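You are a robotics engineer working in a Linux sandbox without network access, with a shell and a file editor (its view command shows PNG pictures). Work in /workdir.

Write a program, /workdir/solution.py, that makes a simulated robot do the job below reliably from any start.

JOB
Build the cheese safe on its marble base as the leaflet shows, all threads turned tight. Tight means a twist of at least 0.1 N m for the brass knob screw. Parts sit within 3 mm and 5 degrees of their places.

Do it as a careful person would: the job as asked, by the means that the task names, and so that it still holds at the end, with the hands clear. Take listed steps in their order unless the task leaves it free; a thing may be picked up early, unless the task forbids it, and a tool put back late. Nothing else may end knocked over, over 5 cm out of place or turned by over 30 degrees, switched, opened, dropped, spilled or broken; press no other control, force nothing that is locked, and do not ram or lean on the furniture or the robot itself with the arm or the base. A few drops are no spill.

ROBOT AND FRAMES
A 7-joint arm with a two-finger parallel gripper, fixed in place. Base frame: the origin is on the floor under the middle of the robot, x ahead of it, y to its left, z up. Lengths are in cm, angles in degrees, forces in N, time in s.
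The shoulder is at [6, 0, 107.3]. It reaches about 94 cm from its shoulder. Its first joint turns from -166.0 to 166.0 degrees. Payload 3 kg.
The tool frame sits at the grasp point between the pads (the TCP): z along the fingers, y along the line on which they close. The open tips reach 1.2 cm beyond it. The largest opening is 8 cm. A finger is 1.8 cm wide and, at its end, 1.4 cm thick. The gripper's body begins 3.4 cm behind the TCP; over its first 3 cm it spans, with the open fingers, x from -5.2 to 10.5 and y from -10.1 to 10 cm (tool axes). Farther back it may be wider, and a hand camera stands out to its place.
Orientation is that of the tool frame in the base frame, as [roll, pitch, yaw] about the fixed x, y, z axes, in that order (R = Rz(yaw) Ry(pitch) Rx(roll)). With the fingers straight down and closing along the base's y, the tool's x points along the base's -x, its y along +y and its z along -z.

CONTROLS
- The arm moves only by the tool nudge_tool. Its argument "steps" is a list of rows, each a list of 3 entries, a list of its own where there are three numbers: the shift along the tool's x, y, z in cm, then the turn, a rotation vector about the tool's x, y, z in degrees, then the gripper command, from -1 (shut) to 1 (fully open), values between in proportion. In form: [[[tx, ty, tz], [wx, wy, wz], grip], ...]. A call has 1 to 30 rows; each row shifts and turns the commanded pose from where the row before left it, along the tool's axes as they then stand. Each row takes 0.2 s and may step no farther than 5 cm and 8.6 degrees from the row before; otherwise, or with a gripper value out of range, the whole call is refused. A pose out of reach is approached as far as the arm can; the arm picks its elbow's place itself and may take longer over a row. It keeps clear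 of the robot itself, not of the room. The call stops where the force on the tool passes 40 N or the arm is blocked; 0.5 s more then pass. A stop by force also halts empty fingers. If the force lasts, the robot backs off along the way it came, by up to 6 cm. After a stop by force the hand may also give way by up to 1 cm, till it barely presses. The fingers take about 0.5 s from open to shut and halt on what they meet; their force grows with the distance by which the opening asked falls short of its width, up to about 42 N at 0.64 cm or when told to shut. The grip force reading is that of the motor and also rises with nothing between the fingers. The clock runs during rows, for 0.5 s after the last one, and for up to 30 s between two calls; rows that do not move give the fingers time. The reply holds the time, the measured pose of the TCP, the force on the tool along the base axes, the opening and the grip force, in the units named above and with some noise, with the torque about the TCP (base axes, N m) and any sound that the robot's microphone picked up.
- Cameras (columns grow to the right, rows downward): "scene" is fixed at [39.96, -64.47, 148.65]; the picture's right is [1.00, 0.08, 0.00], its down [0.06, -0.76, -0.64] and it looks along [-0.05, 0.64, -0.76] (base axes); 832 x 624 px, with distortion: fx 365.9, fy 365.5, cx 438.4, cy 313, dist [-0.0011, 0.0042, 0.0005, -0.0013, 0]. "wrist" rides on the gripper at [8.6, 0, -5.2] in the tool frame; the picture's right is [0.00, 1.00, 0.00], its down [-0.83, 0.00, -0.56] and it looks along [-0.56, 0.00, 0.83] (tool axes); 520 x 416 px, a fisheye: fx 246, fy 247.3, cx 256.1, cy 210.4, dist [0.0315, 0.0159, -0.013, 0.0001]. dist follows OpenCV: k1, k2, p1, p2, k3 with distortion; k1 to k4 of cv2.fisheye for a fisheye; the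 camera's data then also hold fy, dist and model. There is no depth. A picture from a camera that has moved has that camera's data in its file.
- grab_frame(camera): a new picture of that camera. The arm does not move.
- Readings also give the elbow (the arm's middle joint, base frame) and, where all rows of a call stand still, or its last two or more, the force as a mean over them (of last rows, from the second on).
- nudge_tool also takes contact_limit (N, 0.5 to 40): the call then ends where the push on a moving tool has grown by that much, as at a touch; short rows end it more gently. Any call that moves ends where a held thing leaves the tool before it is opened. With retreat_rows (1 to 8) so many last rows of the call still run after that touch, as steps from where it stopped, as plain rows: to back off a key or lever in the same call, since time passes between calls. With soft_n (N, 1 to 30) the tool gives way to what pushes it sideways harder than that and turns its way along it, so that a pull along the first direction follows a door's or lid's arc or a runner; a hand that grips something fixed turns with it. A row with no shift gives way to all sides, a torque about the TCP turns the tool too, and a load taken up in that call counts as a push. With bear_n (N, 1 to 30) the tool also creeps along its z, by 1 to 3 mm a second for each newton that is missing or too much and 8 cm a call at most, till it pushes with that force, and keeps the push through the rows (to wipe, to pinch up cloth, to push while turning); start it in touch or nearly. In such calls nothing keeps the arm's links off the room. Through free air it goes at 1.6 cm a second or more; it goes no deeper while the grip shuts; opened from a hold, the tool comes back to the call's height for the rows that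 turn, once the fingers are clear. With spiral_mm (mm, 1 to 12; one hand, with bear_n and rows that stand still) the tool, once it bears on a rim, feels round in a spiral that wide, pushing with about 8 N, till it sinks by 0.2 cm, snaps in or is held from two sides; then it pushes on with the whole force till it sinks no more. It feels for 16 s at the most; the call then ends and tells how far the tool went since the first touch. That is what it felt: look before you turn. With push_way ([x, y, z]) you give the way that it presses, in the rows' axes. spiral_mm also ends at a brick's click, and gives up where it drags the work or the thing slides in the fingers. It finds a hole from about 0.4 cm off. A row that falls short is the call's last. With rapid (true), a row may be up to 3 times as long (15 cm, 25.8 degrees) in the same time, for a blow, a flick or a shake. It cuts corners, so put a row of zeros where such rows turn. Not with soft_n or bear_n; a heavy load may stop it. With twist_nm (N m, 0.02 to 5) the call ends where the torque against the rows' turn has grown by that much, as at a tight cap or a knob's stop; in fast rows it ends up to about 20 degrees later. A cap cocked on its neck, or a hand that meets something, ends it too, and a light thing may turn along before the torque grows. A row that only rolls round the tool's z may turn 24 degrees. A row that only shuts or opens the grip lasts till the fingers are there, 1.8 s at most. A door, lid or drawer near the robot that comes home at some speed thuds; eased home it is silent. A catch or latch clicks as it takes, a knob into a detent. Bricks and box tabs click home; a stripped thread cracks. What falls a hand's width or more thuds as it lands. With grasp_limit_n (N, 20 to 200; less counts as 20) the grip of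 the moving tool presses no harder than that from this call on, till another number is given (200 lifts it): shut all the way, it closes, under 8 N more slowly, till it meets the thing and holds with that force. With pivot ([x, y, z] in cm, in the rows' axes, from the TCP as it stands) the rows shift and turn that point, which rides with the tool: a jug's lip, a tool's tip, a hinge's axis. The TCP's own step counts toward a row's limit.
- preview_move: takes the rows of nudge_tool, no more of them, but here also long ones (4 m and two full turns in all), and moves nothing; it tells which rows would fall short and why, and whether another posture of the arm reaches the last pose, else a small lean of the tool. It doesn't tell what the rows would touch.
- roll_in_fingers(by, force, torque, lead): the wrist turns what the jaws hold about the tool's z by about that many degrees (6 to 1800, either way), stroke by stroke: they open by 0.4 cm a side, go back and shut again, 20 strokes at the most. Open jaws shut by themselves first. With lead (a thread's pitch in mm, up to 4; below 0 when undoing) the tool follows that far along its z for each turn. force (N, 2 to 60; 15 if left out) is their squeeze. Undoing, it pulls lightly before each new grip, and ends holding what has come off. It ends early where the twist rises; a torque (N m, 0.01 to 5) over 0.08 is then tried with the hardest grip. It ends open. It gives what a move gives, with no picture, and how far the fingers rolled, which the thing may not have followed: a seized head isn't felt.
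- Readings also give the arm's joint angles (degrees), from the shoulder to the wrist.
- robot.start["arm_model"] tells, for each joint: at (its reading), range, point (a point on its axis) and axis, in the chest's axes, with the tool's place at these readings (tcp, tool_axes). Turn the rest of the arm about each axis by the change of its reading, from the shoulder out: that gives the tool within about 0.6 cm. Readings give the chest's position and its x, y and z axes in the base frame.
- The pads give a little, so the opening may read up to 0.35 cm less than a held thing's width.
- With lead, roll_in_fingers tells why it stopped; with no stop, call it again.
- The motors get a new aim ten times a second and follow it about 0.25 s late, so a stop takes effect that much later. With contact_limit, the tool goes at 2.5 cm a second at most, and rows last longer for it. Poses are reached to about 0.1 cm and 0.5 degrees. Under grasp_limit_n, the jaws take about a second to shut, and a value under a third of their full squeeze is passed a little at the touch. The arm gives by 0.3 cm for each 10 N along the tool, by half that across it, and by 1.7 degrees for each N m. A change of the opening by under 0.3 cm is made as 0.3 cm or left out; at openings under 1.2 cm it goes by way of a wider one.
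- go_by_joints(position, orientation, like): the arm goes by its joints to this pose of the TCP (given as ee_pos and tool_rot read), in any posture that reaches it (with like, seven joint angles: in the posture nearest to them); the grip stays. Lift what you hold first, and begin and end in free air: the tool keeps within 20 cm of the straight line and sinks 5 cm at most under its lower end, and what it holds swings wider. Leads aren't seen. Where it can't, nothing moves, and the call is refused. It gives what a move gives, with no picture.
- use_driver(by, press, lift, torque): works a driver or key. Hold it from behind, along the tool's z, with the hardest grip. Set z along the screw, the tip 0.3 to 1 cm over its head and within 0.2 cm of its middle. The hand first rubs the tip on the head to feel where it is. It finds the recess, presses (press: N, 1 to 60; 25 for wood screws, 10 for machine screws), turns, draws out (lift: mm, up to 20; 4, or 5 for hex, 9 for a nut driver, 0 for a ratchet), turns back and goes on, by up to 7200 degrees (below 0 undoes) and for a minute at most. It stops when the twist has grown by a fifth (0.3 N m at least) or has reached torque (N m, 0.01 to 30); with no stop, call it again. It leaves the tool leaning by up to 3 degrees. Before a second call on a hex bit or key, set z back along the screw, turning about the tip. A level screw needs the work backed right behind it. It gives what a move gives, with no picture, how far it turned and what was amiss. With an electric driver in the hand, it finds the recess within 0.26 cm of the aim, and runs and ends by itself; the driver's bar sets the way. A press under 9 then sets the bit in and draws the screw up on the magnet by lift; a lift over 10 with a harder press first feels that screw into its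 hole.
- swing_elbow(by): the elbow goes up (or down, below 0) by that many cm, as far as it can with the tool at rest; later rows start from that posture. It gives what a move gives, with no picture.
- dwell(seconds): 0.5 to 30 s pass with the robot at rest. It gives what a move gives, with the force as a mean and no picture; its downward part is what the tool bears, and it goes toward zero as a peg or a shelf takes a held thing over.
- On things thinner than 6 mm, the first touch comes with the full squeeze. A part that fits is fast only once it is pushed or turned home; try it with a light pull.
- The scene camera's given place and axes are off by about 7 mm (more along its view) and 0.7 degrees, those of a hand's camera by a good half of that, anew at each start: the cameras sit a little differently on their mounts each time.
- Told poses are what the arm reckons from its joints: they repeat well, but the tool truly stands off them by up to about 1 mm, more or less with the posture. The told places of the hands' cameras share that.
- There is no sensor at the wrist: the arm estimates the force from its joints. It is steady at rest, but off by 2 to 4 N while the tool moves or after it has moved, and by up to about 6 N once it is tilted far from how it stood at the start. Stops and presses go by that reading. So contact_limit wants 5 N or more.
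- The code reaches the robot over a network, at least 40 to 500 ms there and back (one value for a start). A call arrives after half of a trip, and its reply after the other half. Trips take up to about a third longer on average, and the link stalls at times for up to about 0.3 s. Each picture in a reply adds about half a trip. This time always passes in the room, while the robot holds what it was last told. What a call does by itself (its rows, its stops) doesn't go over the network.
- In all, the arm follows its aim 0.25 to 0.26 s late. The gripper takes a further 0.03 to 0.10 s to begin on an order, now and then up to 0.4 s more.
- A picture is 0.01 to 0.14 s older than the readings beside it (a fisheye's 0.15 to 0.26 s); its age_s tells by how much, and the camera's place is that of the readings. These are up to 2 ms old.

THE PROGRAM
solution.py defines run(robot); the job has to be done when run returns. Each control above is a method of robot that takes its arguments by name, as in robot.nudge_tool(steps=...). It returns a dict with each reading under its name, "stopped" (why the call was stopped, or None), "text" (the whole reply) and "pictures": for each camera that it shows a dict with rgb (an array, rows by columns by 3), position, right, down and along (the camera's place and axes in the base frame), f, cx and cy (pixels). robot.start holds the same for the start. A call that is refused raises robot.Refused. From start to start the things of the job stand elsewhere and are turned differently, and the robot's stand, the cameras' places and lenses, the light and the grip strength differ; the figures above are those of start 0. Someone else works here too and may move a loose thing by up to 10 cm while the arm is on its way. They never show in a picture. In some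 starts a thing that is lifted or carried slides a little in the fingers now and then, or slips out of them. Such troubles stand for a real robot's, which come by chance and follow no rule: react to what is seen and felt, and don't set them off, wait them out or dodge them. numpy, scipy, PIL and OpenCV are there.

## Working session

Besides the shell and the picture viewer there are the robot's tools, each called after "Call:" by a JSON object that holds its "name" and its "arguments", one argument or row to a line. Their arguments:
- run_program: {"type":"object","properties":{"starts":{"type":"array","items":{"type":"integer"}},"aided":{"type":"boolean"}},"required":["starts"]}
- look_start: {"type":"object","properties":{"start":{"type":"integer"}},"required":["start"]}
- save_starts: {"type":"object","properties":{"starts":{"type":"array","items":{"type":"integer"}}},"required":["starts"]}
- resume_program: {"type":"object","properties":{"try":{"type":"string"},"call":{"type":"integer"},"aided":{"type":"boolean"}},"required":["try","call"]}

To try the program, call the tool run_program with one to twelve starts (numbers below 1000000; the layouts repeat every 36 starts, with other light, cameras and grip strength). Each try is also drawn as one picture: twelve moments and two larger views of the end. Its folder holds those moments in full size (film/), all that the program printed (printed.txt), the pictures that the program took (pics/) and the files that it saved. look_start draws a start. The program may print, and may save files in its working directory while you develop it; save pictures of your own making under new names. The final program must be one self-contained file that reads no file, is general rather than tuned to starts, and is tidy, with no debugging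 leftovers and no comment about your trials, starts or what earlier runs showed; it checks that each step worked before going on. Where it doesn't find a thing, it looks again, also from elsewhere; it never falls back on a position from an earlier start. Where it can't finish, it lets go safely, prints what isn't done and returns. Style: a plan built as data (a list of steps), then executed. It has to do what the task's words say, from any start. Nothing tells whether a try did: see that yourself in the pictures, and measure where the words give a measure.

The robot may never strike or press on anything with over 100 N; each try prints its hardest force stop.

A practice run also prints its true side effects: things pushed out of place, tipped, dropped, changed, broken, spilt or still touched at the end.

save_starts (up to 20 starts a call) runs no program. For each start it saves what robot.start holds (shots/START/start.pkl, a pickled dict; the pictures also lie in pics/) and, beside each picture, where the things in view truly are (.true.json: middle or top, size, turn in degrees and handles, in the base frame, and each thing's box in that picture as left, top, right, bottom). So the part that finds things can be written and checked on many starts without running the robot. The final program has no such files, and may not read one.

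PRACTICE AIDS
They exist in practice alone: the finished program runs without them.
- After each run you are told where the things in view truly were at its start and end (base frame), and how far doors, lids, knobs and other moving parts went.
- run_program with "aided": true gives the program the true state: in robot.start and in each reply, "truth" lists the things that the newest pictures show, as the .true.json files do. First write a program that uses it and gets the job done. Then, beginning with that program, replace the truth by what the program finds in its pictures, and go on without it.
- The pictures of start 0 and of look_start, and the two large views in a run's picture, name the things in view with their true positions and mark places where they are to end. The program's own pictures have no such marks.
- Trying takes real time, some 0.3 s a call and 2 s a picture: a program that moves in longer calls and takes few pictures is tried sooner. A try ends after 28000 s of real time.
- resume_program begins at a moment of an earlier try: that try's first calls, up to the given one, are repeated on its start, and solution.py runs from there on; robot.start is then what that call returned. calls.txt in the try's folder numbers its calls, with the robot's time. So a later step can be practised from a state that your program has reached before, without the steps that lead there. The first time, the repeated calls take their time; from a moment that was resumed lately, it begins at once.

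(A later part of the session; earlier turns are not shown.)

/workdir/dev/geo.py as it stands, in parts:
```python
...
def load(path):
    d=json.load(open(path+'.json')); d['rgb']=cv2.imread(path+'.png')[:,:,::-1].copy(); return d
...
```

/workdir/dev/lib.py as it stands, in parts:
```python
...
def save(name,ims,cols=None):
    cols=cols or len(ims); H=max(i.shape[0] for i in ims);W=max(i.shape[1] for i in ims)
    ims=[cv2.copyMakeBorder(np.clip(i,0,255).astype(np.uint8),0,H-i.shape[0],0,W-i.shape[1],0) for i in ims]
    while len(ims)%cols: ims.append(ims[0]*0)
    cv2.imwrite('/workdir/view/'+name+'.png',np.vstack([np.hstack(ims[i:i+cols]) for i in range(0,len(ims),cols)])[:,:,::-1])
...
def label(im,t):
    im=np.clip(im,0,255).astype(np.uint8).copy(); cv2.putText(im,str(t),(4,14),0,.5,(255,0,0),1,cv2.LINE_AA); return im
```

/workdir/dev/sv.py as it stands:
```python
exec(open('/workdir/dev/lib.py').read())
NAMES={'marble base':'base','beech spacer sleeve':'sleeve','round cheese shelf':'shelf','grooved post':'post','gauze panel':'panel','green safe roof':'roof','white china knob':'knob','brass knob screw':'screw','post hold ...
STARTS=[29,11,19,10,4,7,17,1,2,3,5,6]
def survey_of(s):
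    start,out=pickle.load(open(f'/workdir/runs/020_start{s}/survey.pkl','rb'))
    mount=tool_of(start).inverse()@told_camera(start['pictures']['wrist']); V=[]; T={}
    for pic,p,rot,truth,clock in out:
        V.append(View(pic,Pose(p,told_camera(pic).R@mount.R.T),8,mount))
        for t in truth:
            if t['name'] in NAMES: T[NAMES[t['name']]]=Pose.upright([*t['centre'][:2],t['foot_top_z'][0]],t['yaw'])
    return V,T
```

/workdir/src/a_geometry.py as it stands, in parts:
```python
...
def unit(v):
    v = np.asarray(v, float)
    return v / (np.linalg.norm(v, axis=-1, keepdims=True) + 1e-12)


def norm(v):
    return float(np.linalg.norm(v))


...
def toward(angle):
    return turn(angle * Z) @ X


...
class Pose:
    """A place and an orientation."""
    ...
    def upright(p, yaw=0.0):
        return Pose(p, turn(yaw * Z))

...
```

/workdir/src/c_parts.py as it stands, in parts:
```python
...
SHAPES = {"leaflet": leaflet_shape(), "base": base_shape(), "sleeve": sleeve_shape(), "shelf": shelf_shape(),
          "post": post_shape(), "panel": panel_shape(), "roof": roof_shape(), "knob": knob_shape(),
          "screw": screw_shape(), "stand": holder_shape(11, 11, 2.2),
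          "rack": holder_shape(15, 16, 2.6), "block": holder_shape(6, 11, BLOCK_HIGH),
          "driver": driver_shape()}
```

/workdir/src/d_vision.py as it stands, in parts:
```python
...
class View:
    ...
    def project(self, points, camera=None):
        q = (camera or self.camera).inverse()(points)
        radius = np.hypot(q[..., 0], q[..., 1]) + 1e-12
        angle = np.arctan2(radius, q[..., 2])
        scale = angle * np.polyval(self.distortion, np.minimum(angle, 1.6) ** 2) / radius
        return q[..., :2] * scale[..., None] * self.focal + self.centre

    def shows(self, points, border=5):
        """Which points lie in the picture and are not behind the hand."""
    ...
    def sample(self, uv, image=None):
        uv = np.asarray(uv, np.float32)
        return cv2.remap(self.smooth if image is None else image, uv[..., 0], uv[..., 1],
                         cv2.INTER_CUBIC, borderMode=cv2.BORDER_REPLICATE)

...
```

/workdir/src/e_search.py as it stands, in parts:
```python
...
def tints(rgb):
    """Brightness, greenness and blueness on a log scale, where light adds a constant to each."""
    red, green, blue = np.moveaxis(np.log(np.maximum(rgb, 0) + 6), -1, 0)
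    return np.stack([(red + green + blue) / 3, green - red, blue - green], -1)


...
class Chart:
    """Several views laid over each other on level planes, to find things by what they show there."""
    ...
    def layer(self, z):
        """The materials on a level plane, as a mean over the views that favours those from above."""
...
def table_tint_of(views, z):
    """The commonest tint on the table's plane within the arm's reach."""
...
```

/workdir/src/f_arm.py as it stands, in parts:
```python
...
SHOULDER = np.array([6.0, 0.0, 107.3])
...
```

```bash
cd /workdir; for f in x3 x4 x5 x6 x7 x8 x9 x10 x11; do echo "#### $f"; cat dev/$f.py; done; cat shots/0/pics/000_scene.true.json | head -c 3000
```

```text
#### x3
def run(robot):
    L=Lab(robot); arm=L.arm; L.cal(); base=L.base; dz=base.p[2]-74
    for kind,high,dia in (('sleeve',4.2,2.4),('shelf',2.2,2.8)):
        yaw=0 if kind=='sleeve' else 90
        pose=L.seen(kind,L.truth(kind)[0].raised(dz),yaw,high)
        arm.grip(dia+1.6); g=Pose(pose.p+(high-.1)*Z,pointing(yaw)); arm.move(g); arm.grip(0)
        hold=arm.tool.inverse()@pose
        arm.move(g.raised(3)); v=L.look('held')
        f=fit_pose([v],SHAPES[kind],v.tool@hold,(.3,.3,.05,.5,.5,0)); say('hold',hold.p,(v.tool.inverse()@f.pose).p,f.quality)
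        hold=v.tool.inverse()@f.pose
        tgt=Pose.upright(base.p+ROD_TOP*Z,pose.yaw)@hold.inverse()
        arm.travel(tgt.raised(.5),102); v=L.look('over')
        if not arm.feel(Pose(tgt.p*(1,1,0)+(base.p[2]+ROD_TOP-3.0)*Z,tgt.R)):
            arm.search(.3); arm.feel(Pose(arm.aim.p*(1,1,0)+(base.p[2]+ROD_TOP-3.0)*Z,tgt.R))
        arm.grip(dia+1); arm.move(arm.tool.raised(8))
    arm.travel(Pose([55,10,106],pointing(0)),104)
    posts=[p.raised(dz) for p in L.truth('post')]
    for k,(cx,cy) in enumerate(CORNERS):
        place=base@Pose.upright([cx,cy,SLAB],heading([-cx,-cy])-45)
        best=None
        for j in range(4):
            hold=Pose([0,0,POST_HIGH-1.5],pointing(90*j)).inverse()
            c=min(spare_roll(posts[k]@hold.inverse()),spare_roll(place@hold.inverse()))
            if best is None or c>best[0]: best=(c,hold)
        hold=best[1]
        pose=L.seen('post',posts[k],hand_yaw((posts[k]@hold.inverse()).R),11)
        arm.grip(3.6); g=pose@hold.inverse(); arm.move(g); arm.grip(0); hold=arm.tool.inverse()@pose
        arm.move(arm.tool.raised(3),1.0)
        arm.travel((place@hold.inverse()).raised(.4),104); v=L.look('post over')
        f=fit_pose([v],SHAPES['post'],v.tool@hold,(.2,.2,.03,1,1,1),pivot=(0,0,10.5)); say('post',f.x,f.quality)
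        v.blockers=[(SHAPES['post'],f.pose)]
        b=fit_pose([v],SHAPES['base'],base,(.3,.3,.05,0,0,.5)); say('base',b.x,b.quality)
        place=b.pose@Pose.upright([cx,cy,SLAB],heading([-cx,-cy])-45); hold=v.tool.inverse()@f.pose
        off=v.tool.R@np.array([(0,0,0),(.2,0,0),(0,.2,0),(.15,-.15,0)][k])
        goal=arm.aim.shifted((place.p-f.pose.p)*(1,1,0)+off); arm.move(goal); say('miss',(arm.tool@hold).p-place.p)
        arm.feel(goal.raised(-2.2),8); say('at',(arm.tool@hold).p-place.p)
        if (arm.tool@hold).p[2]-place.p[2]>-.7:
            arm.search(.3); say('after search',(arm.tool@hold).p-place.p)
        v=L.look('post in'); f=fit_pose([v],SHAPES['post'],v.tool@hold,(.2,.2,.1,2,2,1),pivot=(0,0,10.5)); say('post',f.x,f.quality)
        if (arm.tool@hold).p[2]-place.p[2]>-.7: return
        arm.grip(3.6); arm.move(arm.tool.raised(6)); L.look('post done')
    L.tell('post'); arm.move(arm.aim.raised(8))
#### x4
PATTERN=[(0,0),(0,0),(.1,0),(-.1,0),(0,.1),(0,-.1),(.1,.1),(-.1,-.1),(.1,-.1),(-.1,.1)]
def seat_post(L,hold,cx,cy):
    arm=L.arm; base=L.base
    for k,off in enumerate(PATTERN):
        v=L.look('post over')
        f=fit_pose([v],SHAPES['post'],v.tool@hold,(.2,.2,.03,1,1,1),pivot=(0,0,10.5)); say('post',f.x,f.quality)
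        v.blockers=[(SHAPES['post'],f.pose)]
        b=fit_pose([v],SHAPES['base'],base,(.3,.3,.05,0,0,.5)); say('base',b.x,b.quality)
        place=b.pose@Pose.upright([cx,cy,SLAB],heading([-cx,-cy])-45); hold=v.tool.inverse()@f.pose
        goal=Pose(arm.tool.p+(place.p-f.pose.p)+(*off,.3),arm.aim.R); arm.move(goal); say('miss',(arm.tool@hold).p-place.p)
        arm.feel(goal.raised(-2.0),8); say('at',(arm.tool@hold).p-place.p)
        if (arm.tool@hold).p[2]-place.p[2]<-1.2: return
        arm.move(arm.aim.raised(.4))
    raise Trouble('no')
def run(robot):
    L=Lab(robot,CAL); arm=L.arm; base=L.base; dz=base.p[2]-74
    for k,(cx,cy) in enumerate(CORNERS):
        if k==0: continue
        place=base@Pose.upright([cx,cy,SLAB],heading([-cx,-cy])-45)
        if k==1: hold=arm.tool.inverse()@place.raised(.45).shifted([.1,-.1,0])
        else:
            arm.travel(Pose([55,10,106],pointing(0)),104)
            post=[p.raised(dz) for p in L.truth('post') if p.p[1]>15][0]
            best=None
            for j in range(4):
                hold=Pose([0,0,POST_HIGH-1.5],pointing(90*j)).inverse()
                c=min(spare_roll(post@hold.inverse()),spare_roll(place@hold.inverse()))
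                if best is None or c>best[0]: best=(c,hold)
            hold=best[1]
            pose=L.seen('post',post,hand_yaw((post@hold.inverse()).R),11)
            arm.grip(3.6); g=pose@hold.inverse(); arm.move(g); arm.grip(0); hold=arm.tool.inverse()@pose
            arm.move(arm.tool.raised(3),1.0)
            arm.travel((place@hold.inverse()).raised(.4),104)
        seat_post(L,hold,cx,cy)
        arm.grip(3.6); arm.move(arm.tool.raised(6)); L.look('post done')
    L.tell('post'); arm.move(arm.aim.raised(8))
    for yaw in (-95,-5,85):
        arm.travel(Pose(base.p+26*Z,pointing(yaw)),99); L.look('posts')
    arm.travel(Pose([60,-20,104],pointing(0)),104)
    panel=L.truth('panel')[0].raised(dz)
    for yaw,tilt in ((0,0),(90,0),(-90,0)):
        arm.travel(Pose(panel.p+14.5*Z,pointing(yaw)),98); L.look('panel')
    arm.grip(2.4)
#### x5
PATTERN=[(0,0),(0,0),(0,.1),(0,-.1),(.1,0),(-.1,0),(.1,.1),(-.1,-.1),(.1,-.1),(-.1,.1)]
def run(robot):
    L=Lab(robot,CAL); arm=L.arm; base=L.base; dz=base.p[2]-74
    posts=[base@Pose.upright([cx,cy,SOCKET_FLOOR],heading([-cx,-cy])-45) for cx,cy in CORNERS]
    for k in range(4):
        arm.travel(Pose([60,-20,104],pointing(0)),104)
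        panel=[p.raised(dz) for p in L.truth('panel') if p.p[1]<-20][0]
        arm.travel(Pose(panel.p+16*Z,pointing(0)),98); v0=L.look('panel side')
        place=base@Pose.upright(turn(90*k*Z)@[0,7,SLAB],90*k)
        best=None
        for j in range(2):
          for m in range(2):
            hold=Pose([0,0,PANEL_HIGH-.1],pointing(180*j)).inverse(); pl=place@Pose.upright([0,0,0],180*m)
            c=min(spare_roll(panel@hold.inverse()),spare_roll(pl@hold.inverse()))
            if best is None or c>best[0]: best=(c,hold,pl)
        c,hold,place=best
        arm.travel((panel@hold.inverse()).raised(3),98); v1=L.look('panel edge')
        f=fit_pose([v0,v1],SHAPES['panel'],panel,(.5,.5,.05,1,.2,1)); say('panel',f.x,f.quality); panel=f.pose
        arm.grip(2.2); g=Pose((panel@hold.inverse()).p,pointing(hand_yaw((panel@hold.inverse()).R))); arm.move(g); arm.grip(0); hold=arm.tool.inverse()@panel
        hold=Pose(hold.p*(1,0,1),turn(Y*turn_of(hold.R@g.R)[1]*0)@np.round(hold.R))
        arm.move(arm.aim.raised(3),1.0)
        mouth=place.raised(POST_HIGH+SOCKET_FLOOR-SLAB)
        arm.travel((mouth@hold.inverse()).raised(.5),104)
        for off in PATTERN:
            v=L.look('panel over')
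            f=fit_pose([v],SHAPES['panel'],v.tool@hold,(.1,.05,.03,.5,.3,.5),pivot=(0,0,9.8)); say('panel',f.x,f.quality)
            hold=v.tool.inverse()@f.pose; v.blockers=[(SHAPES['panel'],f.pose)]; ends=[]
            for p in (posts[k],posts[(k+1)%4]):
                b=fit_pose([v],SHAPES['post'],p,(.1,.1,.02,.3,.3,1),pivot=(0,0,12)); say('post',b.x,b.quality); ends.append(b.pose((0,0,12)))
            mid=(ends[0]+ends[1])/2; dyaw=wrap(heading(ends[1]-ends[0])-f.pose.yaw,180); say('span',norm(ends[1]-ends[0]),'dyaw',dyaw)
            goal=Pose(mid+.3*Z+f.pose.R@(*off,0),turn(dyaw*Z)@f.pose.R)@hold.inverse(); arm.move(goal)
            now=arm.tool@hold; say('miss',now.R.T@(now.p-mid),wrap(heading(ends[1]-ends[0])-now.yaw,180))
            arm.feel(goal.raised(-1.5),6); now=arm.tool@hold; say('at',now.R.T@(now.p-mid))
            if now.p[2]-mid[2]<-.7: break
            L.look('stuck'); arm.move(arm.aim.raised(.4))
        else: return
        arm.feel(arm.aim.raised(base.p[2]+13.1-arm.aim.p[2]),10,.5); L.look('down')
        arm.grip(2.2); arm.move(arm.aim.raised(6)); L.look('done'); L.tell('panel')
    arm.travel(Pose(base.p+26*Z,pointing(-5)),99); L.look('panels'); L.tell('post','panel'); arm.grip(8)
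#### x6
PATTERN=[(0,0),(0,0),(0,.1),(0,-.1),(.1,0),(-.1,0),(.1,.1),(-.1,-.1),(.1,-.1),(-.1,.1)]
def peck(arm,goal,depth,sunk,limit=6):
    for off in PATTERN:
        g=goal.shifted((*off,0)); arm.move(g.raised(.3)); arm.feel(g.raised(-depth),limit); say('at',arm.tool.p-goal.p)
        if arm.tool.p[2]<goal.p[2]-sunk: return
        arm.move(arm.aim.raised(.4))
    raise SystemExit
def run(robot):
    L=Lab(robot,CAL); arm=L.arm; base=L.base; dz=base.p[2]-74
    arm.travel(Pose([66,10,102],pointing(0)),102)
    roof=L.truth('roof')[0].raised(dz)
    yaw=roof.yaw+90
    roof=L.seen('roof',roof,yaw,5)
    arm.grip(6.4); g=Pose(roof.p+(ROOF_HIGH-.25)*Z,pointing(roof.yaw+90)); arm.move(g); arm.grip(0); hold=arm.tool.inverse()@roof
    arm.move(g.raised(3),1); L.look('roof held')
    goal=Pose.upright(base.p+ROD_TOP*Z,base.yaw+90)@hold.inverse()
    arm.travel(goal.raised(2).shifted(-4*goal.R[:,0]),101); L.look('roof aside')
    arm.travel(goal.raised(1),96); L.look('roof over')
    peck(arm,goal,5,1,8); L.look('roof on'); L.tell('roof')
    arm.grip(6); arm.move(arm.aim.raised(5)); L.look('roof done'); L.tell('roof','base'); arm.grip(8)
    arm.travel(Pose(base.p+(0,0,19),pointing(0)),93); L.look('rod tip')
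    arm.travel(Pose([70,-10,102],pointing(0)),102)
    knob=L.seen('knob',L.truth('knob')[0].raised(dz),0,2)
    arm.grip(5); g=Pose(knob.p+1.6*Z,pointing(0)); arm.move(g); arm.grip(0); hold=arm.tool.inverse()@knob
    arm.move(g.raised(3)); v=L.look('knob held')
    f=fit_pose([v],SHAPES['knob'],v.tool@hold,(.3,.3,.05,.5,.5,0)); say('hold',hold.p,(v.tool.inverse()@f.pose).p,f.quality)
    hold=v.tool.inverse()@f.pose
    goal=Pose.upright(base.p+ROD_TOP*Z,knob.yaw)@hold.inverse()
    arm.travel(goal.raised(1),101); L.look('knob over')
    peck(arm,goal,2,.3); L.look('knob on'); arm.grip(5); arm.move(arm.aim.raised(3)); L.look('knob done'); L.tell('knob','roof')
    arm.travel(Pose([60,-35,104],pointing(0)),104)
    screw=L.truth('screw')[0].raised(dz); L.tell('screw','driver','block')
    for yaw in (-35,55,145):
        if spare_roll(Pose(screw.p,pointing(yaw)))>0: arm.travel(Pose(screw.p+(20)*Z,pointing(yaw)),100); L.look('screw')
    arm.grip(3)
#### x7
def run(robot):
    L=Lab(robot,CAL); arm=L.arm; base=L.base; dz=base.p[2]-74
    out=[]
    for yaw in (0,-90,45,90):
        arm.travel(Pose([42,-36,113],pointing(yaw)),106)
        p=robot.grab_frame(camera='scene')['pictures']['scene']; out.append((p,arm.tool.p,arm.tool.R))
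    pickle.dump(out,open('scene.pkl','wb'))
    arm.travel(Pose([60,-35,104],pointing(0)),104)
    screw=L.truth('screw')[0].raised(dz); away=-35
    vs=[]
    for yaw in (away-45,away+45):
        arm.travel(Pose(screw.p+1.7*Z+(9)*Z-5*toward(away),pointing(yaw,12)),100); vs.append(L.look('screw'))
    f=fit_pose(vs,SHAPES['screw'],screw,(.3,.3,.05,0,0,0)); say('screw',f.pose.p,f.quality)
    g=Pose(screw.p+(1.3+1.45)*Z,pointing(away+45,10))
    arm.grip(2.4); arm.move(g.shifted(-3*toward(away)+2*Z)); L.look('near'); L.tell('driver')
    say(arm.feel(g.raised(.5),5,.3)); L.look('near'); L.tell('driver')
    say(arm.feel(g.raised(-.5),5,.1)); L.look('touch'); L.tell('driver')
    arm.move(arm.aim.raised(.1)); arm.grip(0); L.look('grip')
    arm.move(arm.aim.raised(2),.5); L.look('up'); L.tell('driver','screw')
    arm.move(arm.aim.shifted(-4*toward(away)+2*Z)); arm.travel(Pose(base.p+23*Z,pointing(0)),100); L.look('held'); L.tell('driver','screw'); arm.grip(0)
#### x8
PATTERN=[(0,0),(0,0),(0,.1),(0,-.1),(.1,0),(-.1,0),(.1,.1),(-.1,-.1),(.1,-.1),(-.1,.1)]
def run(robot):
    L=Lab(robot,CAL); arm=L.arm; base=L.base; dz=base.p[2]-74
    shank=Shape().wall([(0.1,.25),(1.0,.25)],.1).ring(.24,0.02,16).drum(.25,0,1.3)
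    hold=Pose([0,0,1.3+1.48],pointing(0,10)).inverse()
    top=base.p+17*Z
    arm.move(Pose.upright(top+1.5*Z,0)@hold.inverse()); v=L.look('over')
    f=fit_pose([v],shank,v.tool@hold,(.3,.2,.03,2,2,0),pivot=(0,0,1.5)); say('screw',f.x,f.quality); L.tell('screw','knob')
    hold=v.tool.inverse()@f.pose
    v.blockers=[(shank,f.pose)]
    k=fit_pose([v],SHAPES['knob'],Pose(base.p+15*Z),(.2,.2,.03,0,0,0)); say('knob',k.x,k.quality); top=k.pose.p+2*Z
    for off in PATTERN:
        g=Pose.upright(top+(*off,0),0)@hold.inverse(); arm.move(g.raised(.3)); L.look('hover'); arm.feel(g.raised(-1.2),5,.1); say('at',(arm.tool@hold).p-top)
        if (arm.tool@hold).p[2]<top[2]-.5: break
        arm.move(arm.aim.raised(.4))
    else: return
    L.look('in'); L.tell('screw'); arm.grip(2.2); L.look('free'); L.tell('screw'); arm.move(arm.aim.raised(2)); 
    arm.move(Pose(top+4*Z,pointing(0))); L.look('standing'); L.tell('screw')
    arm.move(Pose(top+1.75*Z,pointing(0)),.5); L.look('around')
    for i in range(4):
        r=robot.roll_in_fingers(by=720,force=15,torque=.2,lead=.8); arm.note(r); say(r['text']); arm.opening=arm.width; L.look('rolled'); L.tell('screw')
        if 'twist' in r['text']: break
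#### x9
def run(robot):
    L=Lab(robot,CAL); arm=L.arm; base=L.base; dz=base.p[2]-74
    top=base.p+17*Z
    def roll(step,n,tag,**k):
        out=[]
        for i in range(n):
            arm.follow([arm.aim.varied([0,0,0,0,0,step])],rest=0,pressing=True,**k); out.append(arm.reply['torque'][2])
        say(tag,np.array(out),np.mean(out[n//3:]),np.std(out[n//3:]),arm.width,arm.reply['grasp_force']); L.tell('screw')
    arm.grip(2.2); arm.move(Pose(top+1.5*Z,pointing(150))); arm.feel(arm.aim.raised(-.6),5,.1); arm.move(arm.aim.raised(.1)); say(arm.tool.p-top)
    roll(2,24,'free')
    arm.grip(0); roll(2,45,'gripped'); roll(0,15,'held')
    arm.grip(2.2); roll(0,15,'let go'); roll(2,24,'free')
#### x10
def run(robot):
    L=Lab(robot,CAL); arm=L.arm; base=L.base; dz=base.p[2]-74
    top=base.p+17*Z; D=SHAPES['driver']
    arm.grip(8); arm.move(arm.aim.raised(8))
    block=Pose.upright([66.2,-40.6,74+dz],-125)
    drv=block@Pose([0,3.03,.5],turn([-.7,0,0])); away=-35; vs=[]
    for yaw in (away+90,away):
        arm.travel(Pose(drv.p+23*Z-2*toward(yaw),pointing(yaw)),101); vs.append(L.look('driver'))
    f=fit_pose(vs,D,drv,(.3,.3,.05,.5,.5,0),pivot=(0,0,10)); say('driver',f.x,f.quality); drv=f.pose; say((block.inverse()@drv).p,turn_of((block.inverse()@drv).R))
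    g=Pose(drv((0,0,17.7)),swing(Z,drv.R[:,2])@pointing(away))
    arm.grip(5); arm.move(g.varied([0,0,-5,0,0,0])); arm.move(g); arm.grip(0); L.look('grip')
    hold=arm.tool.inverse()@drv; home=drv
    def refit(hold,tag):
        v=L.look(tag); f=fit_pose([v],D,v.tool@hold,(.1,.1,.05,1,1,0),pivot=(0,0,17.7)); hold=v.tool.inverse()@f.pose; say('held',f.x,f.quality,hold.p); return hold
    hold=refit(hold,'in')
    arm.move(arm.aim.varied([0,0,-5,0,0,0]),.8); hold=refit(hold,'out')
    arm.travel(Pose(top+(1.2+17.7)*Z,pointing(0)),114); hold=refit(hold,'over')
    for t in (.25,.4,.6):
        arm.travel(Pose(top+1.0*Z-pointing(0)@hold.p,pointing(0)),100); L.look('aim')
        r=robot.use_driver(by=360,press=10,lift=4,torque=t); arm.note(r); L.tell('screw'); say((arm.tool@hold).p-top); arm.move(arm.aim.raised(1)); hold=refit(hold,'driven')
    goal=home.raised(4)@hold.inverse()
    arm.travel(goal.raised(.5),114); L.look('back'); arm.feel(goal.raised(-4.3),8,.3); say((arm.tool@hold).p-home.p); L.look('home'); arm.grip(5); arm.move(arm.aim.raised(6)); L.tell('driver','block')
#### x11
def run(robot):
    arm=Arm(robot); out=[]
    def shot():
        r=robot.grab_frame(camera='wrist'); out.append((r['pictures']['wrist'],arm.tool.p,arm.reply['tool_rot'],r['truth'],arm.reply['clock']))
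    shot()
    for r,z,tilt,azs in ((48,108,-8,(55,75,95)),(68,106,-15,(85,65,45,25,5,-15)),(48,108,-8,(-25,-5,15,35))):
        for az in azs:
            arm.travel(Pose(SHOULDER*(1,1,0)+r*toward(az)+z*Z,pointing(az,tilt)),104); shot()
    pickle.dump((robot.start,out),open('survey.pkl','wb'))
{"time_s": 0.0, "things": [{"name": "marble base", "centre": [62.0, -5.5, 82.1], "size": [18.4, 18.4, 16.2], "yaw": -95.0, "tilt": 0, "foot_top_z": [74.0, 90.1], "box": [498, 286, 576, 364]}, {"name": "beech spacer sleeve", "centre": [49.3, -22.2, 76.1], "size": [2.4, 2.4, 4.2], "yaw": 12.0, "tilt": 0, "foot_top_z": [74.0, 78.2], "box": [481, 370, 494, 390]}, {"name": "round cheese shelf", "centre": [57.6, 13.0, 75.1], "size": [10.8, 10.8, 2.2], "yaw": -101.0, "tilt": 0, "foot_top_z": [74.0, 76.2], "box": [494, 266, 533, 293]}, {"name": "grooved post", "centre": [50.9, 30.3, 80.8], "size": [2.2, 2.2, 12.0], "yaw": -84.0, "tilt": 0, "foot_top_z": [74.8, 86.8], "box": [486, 204, 498, 237]}, {"name": "grooved post", "centre": [51.6, 24.3, 80.8], "size": [2.2, 2.2, 12.0], "yaw": -84.0, "tilt": 0, "foot_top_z": [74.8, 86.8], "box": [488, 216, 501, 250]}, {"name": "grooved post", "centre": [57.5, 25.0, 80.8], "size": [2.2, 2.2, 12.0], "yaw": -84.0, "tilt": 0, "foot_top_z": [74.8, 86.8], "box": [508, 216, 523, 250]}, {"name": "grooved post", "centre": [56.8, 30.9, 80.8], "size": [2.2, 2.2, 12.0], "yaw": -84.0, "tilt": 0, "foot_top_z": [74.8, 86.8], "box": [504, 204, 518, 237]}, {"name": "gauze panel", "centre": [62.0, -25.8, 79.7], "size": [12.9, 0.6, 9.9], "yaw": -90.0, "tilt": 0, "foot_top_z": [74.8, 84.7], "box": [541, 352, 562, 426]}, {"name": "gauze panel", "centre": [66.0, -25.7, 79.7], "size": [12.9, 0.6, 9.9], "yaw": -90.0, "tilt": 0, "foot_top_z": [74.8, 84.7], "box": [558, 353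, 582, 428]}, {"name": "gauze panel", "centre": [70.0, -25.7, 79.7], "size": [12.9, 0.6, 9.9], "yaw": -90.0, "tilt": 0, "foot_top_z": [74.8, 84.7], "box": [577, 355, 604, 429]}, {"name": "gauze panel", "centre": [74.0, -25.7, 79.7], "size": [12.9, 0.6, 9.9], "yaw": -90.0, "tilt": 0, "foot_top_z": [74.8, 84.7], "box": [596, 355, 626, 430]}, {"name": "green safe roof", "centre": [75.4, 20.2, 75.4], "size": [18.0, 18.0, 2.8], "yaw": 2.0, "tilt": 0, "foot_top_z": [74.0, 76.8], "box": [537, 243, 610, 288]}, {"name": "white china knob", "centre": [82.7, -12.4, 75.0], "size": [3.4, 3.4, 2.0], "yaw": 5.0, "tilt": 0, "foot_top_z": [74.0, 76.0], "box": [616, 349, 632, 363]}, {"name": "brass knob screw", "centre": [63.7, -38.8, 78.0], "size": [1.1, 1.1, 1.7], "yaw": -125.0, "tilt": 0, "foot_top_z": [77.2, 78.9], "box": [562, 452, 569, 459]}, {"name": "post holder", "centre": [54.2, 27.6, 75.1], "size": [11.0, 11.0, 2.2], "yaw": -84.0, "tilt": 0, "foot_top_z": [74.0, 76.2], "box": [481, 230, 521, 258]}]}
```

View /workdir/start0/pics/000_scene.png

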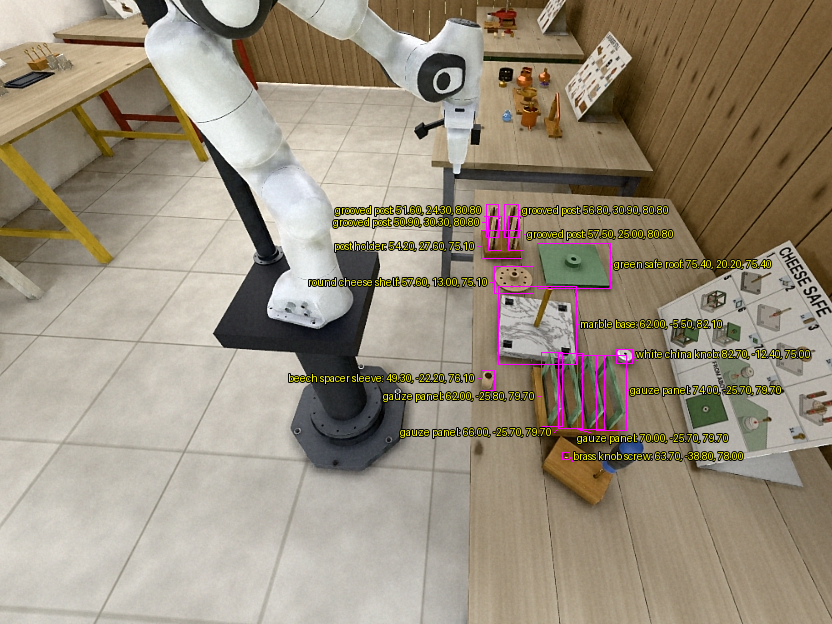

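```bash
cd /workdir && ls shots/0 shots/0/pics && cat > dev/layouts.py <<'EOF'
exec(open('/workdir/dev/sv.py').read())
import json
def layout(s):
    T={}
    for f in sorted(glob.glob(f'/workdir/shots/{s}/pics/*.true.json')):
        L={}
        for t in json.load(open(f))['things']:
            if t['name'] in NAMES: L.setdefault(NAMES[t['name']],[]).append(Pose.upright([*t['centre'][:2],t['foot_top_z'][0]],t['yaw']))
        for k,v in L.items():
            if len(v)>len(T.get(k,[])): T[k]=v
    return T
if __name__=='__main__':
    ims=[]
    for s in range(36):
        T=layout(s); im=np.full((330,300,3),255,np.uint8); k=2.4
        px=lambda p:(np.c_[p[:,0]+10,95-p[:,1]]*k).astype(np.int32)
        cv2.circle(im,tuple(px(SHOULDER[None])[0]),int(80*k),(200,200,200),1); cv2.circle(im,tuple(px(SHOULDER[None])[0]),4,(0,0,0),-1)
        col=dict(base=(90,90,90),roof=(0,160,0),sleeve=(255,0,0),shelf=(220,150,100),knob=(0,0,255),panel=(0,100,0),post=(120,60,0),block=(255,140,0),stand=(255,140,0),rack=(255,140,0),driver=(0,0,255),screw=(0,0,0),leaflet=(200,0,200))
        for kind,v in T.items():
            for p in v:
                if kind=='leaflet': p=p@Pose([0,-9.3,0])
                cv2.polylines(im,[cv2.convexHull(px(p(SHAPES[kind].cloud)))],True,col[kind],1,cv2.LINE_AA)
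        ims.append(label(im,f"{s} {[k[:3] for k in col if k not in T]}"))
    save('layouts',ims,6)
EOF
python3 dev/layouts.py
```

```text
shots/0:
pics
start.pkl

shots/0/pics:
000_scene.json
000_scene.png
000_scene.true.json
000_wrist.json
000_wrist.png
000_wrist.true.json
```

View /workdir/view/layouts.png

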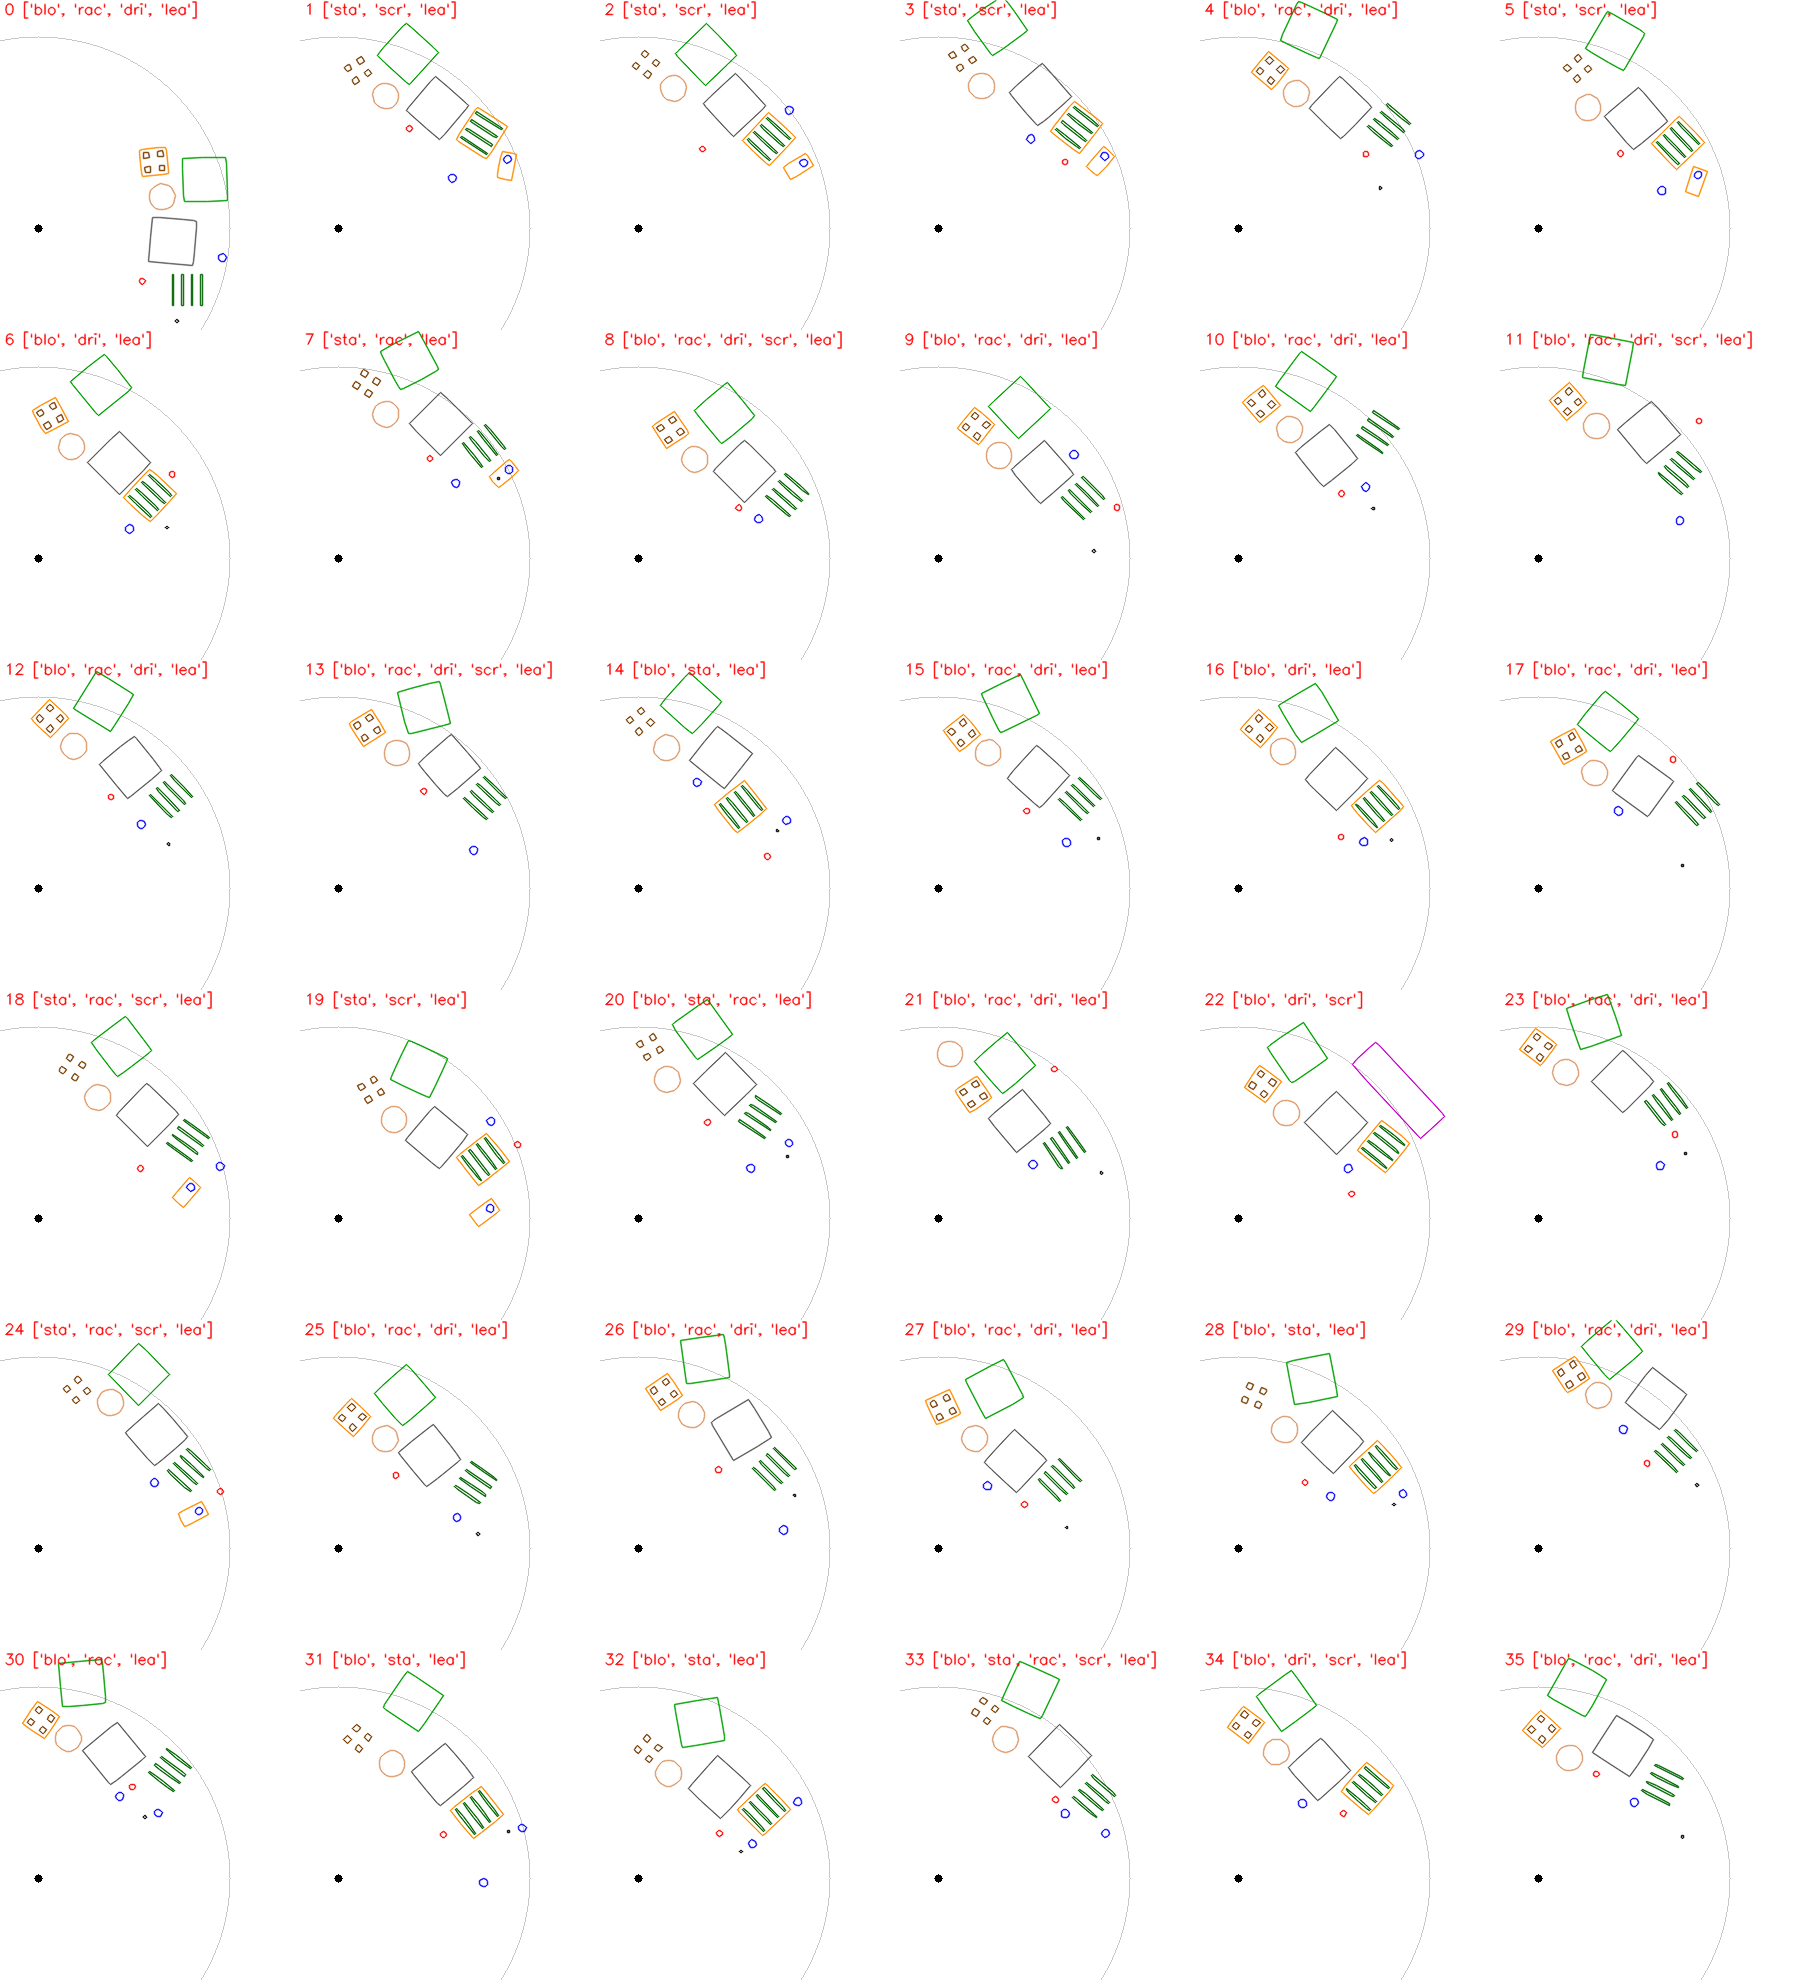

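```bash
cd /workdir && cat > dev/t_chart.py <<'EOF'
exec(open('/workdir/dev/sv.py').read())
import time
def table_height(views):
    spots = np.array([SHOULDER * (1, 1, 0) + r * toward(a) for r in range(46, 92, 2) for a in np.arange(-30, 100, 1.5)])
    heights, spreads = np.arange(55.0, 92.0), []
    images = [tints(cv2.GaussianBlur(view.image, (0, 0), 2)) * (0.3, 1, 1) for view in views]
    for z in heights:
        points = spots + z * Z
        weights = np.array([view.shows(points) * (unit(view.camera.p - points)[:, 2] > 0.55) for view in views])
        samples = np.array([view.sample(view.project(points)[None], image)[0] for view, image in zip(views, images)])
        count = weights.sum(0)
        mean = (weights[..., None] * samples).sum(0) / np.maximum(count, 1)[:, None]
        apart = (weights * np.linalg.norm(samples - mean, axis=-1)).sum(0)
        spreads.append(apart[count > 1].sum() / (count[count > 1] - 1).sum())
    return heights[np.argmin(spreads)], np.array(spreads)
ims=[]
for s in STARTS:
    V,T=survey_of(s); t0=time.time(); z,sp=table_height(V); print(s,z,(sp[::3]*1000).round(),f'{time.time()-t0:.1f}')
    tint=table_tint_of(V,74); C=Chart(V,tint,(-20,-65),(105,105)); C.images=[v.smooth for v in V]
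    ims.append(label(cv2.resize(np.flipud(C.layer(74)),None,fx=.6,fy=.6,interpolation=cv2.INTER_AREA),s))
save('a',ims,6)
EOF
python3 dev/t_chart.py
```

```text
29 74.0 [142. 141. 139. 133. 123. 111.  97. 105. 127. 148. 170. 194. 212.] 2.9
11 74.0 [145. 142. 136. 128. 117. 104.  88.  91. 117. 143. 164. 185. 204.] 2.8
19 76.0 [269. 255. 239. 219. 196. 171. 141. 117. 143. 183. 217. 248. 270.] 2.0
10 75.0 [181. 178. 170. 157. 141. 119.  94.  84. 114. 146. 173. 191. 211.] 2.3
4 74.0 [163. 160. 154. 143. 129. 112.  92.  95. 124. 152. 172. 193. 210.] 3.0
7 75.0 [117. 119. 120. 118. 113. 103.  87.  79.  99. 123. 146. 169. 188.] 2.3
17 75.0 [200. 193. 181. 166. 146. 124.  99.  91. 125. 160. 188. 213. 235.] 2.4
1 75.0 [152. 152. 149. 143. 131. 114.  92.  80. 105. 137. 163. 189. 214.] 2.8
2 75.0 [158. 155. 148. 138. 124. 107.  85.  80. 108. 135. 159. 183. 207.] 2.2
3 74.0 [166. 166. 162. 155. 143. 124.  99. 104. 133. 165. 193. 219. 243.] 2.2
5 74.0 [205. 196. 183. 167. 147. 125.  99. 107. 143. 174. 205. 230. 255.] 2.2
6 74.0 [211. 196. 180. 164. 147. 127. 103. 107. 136. 162. 183. 206. 220.] 2.7
```

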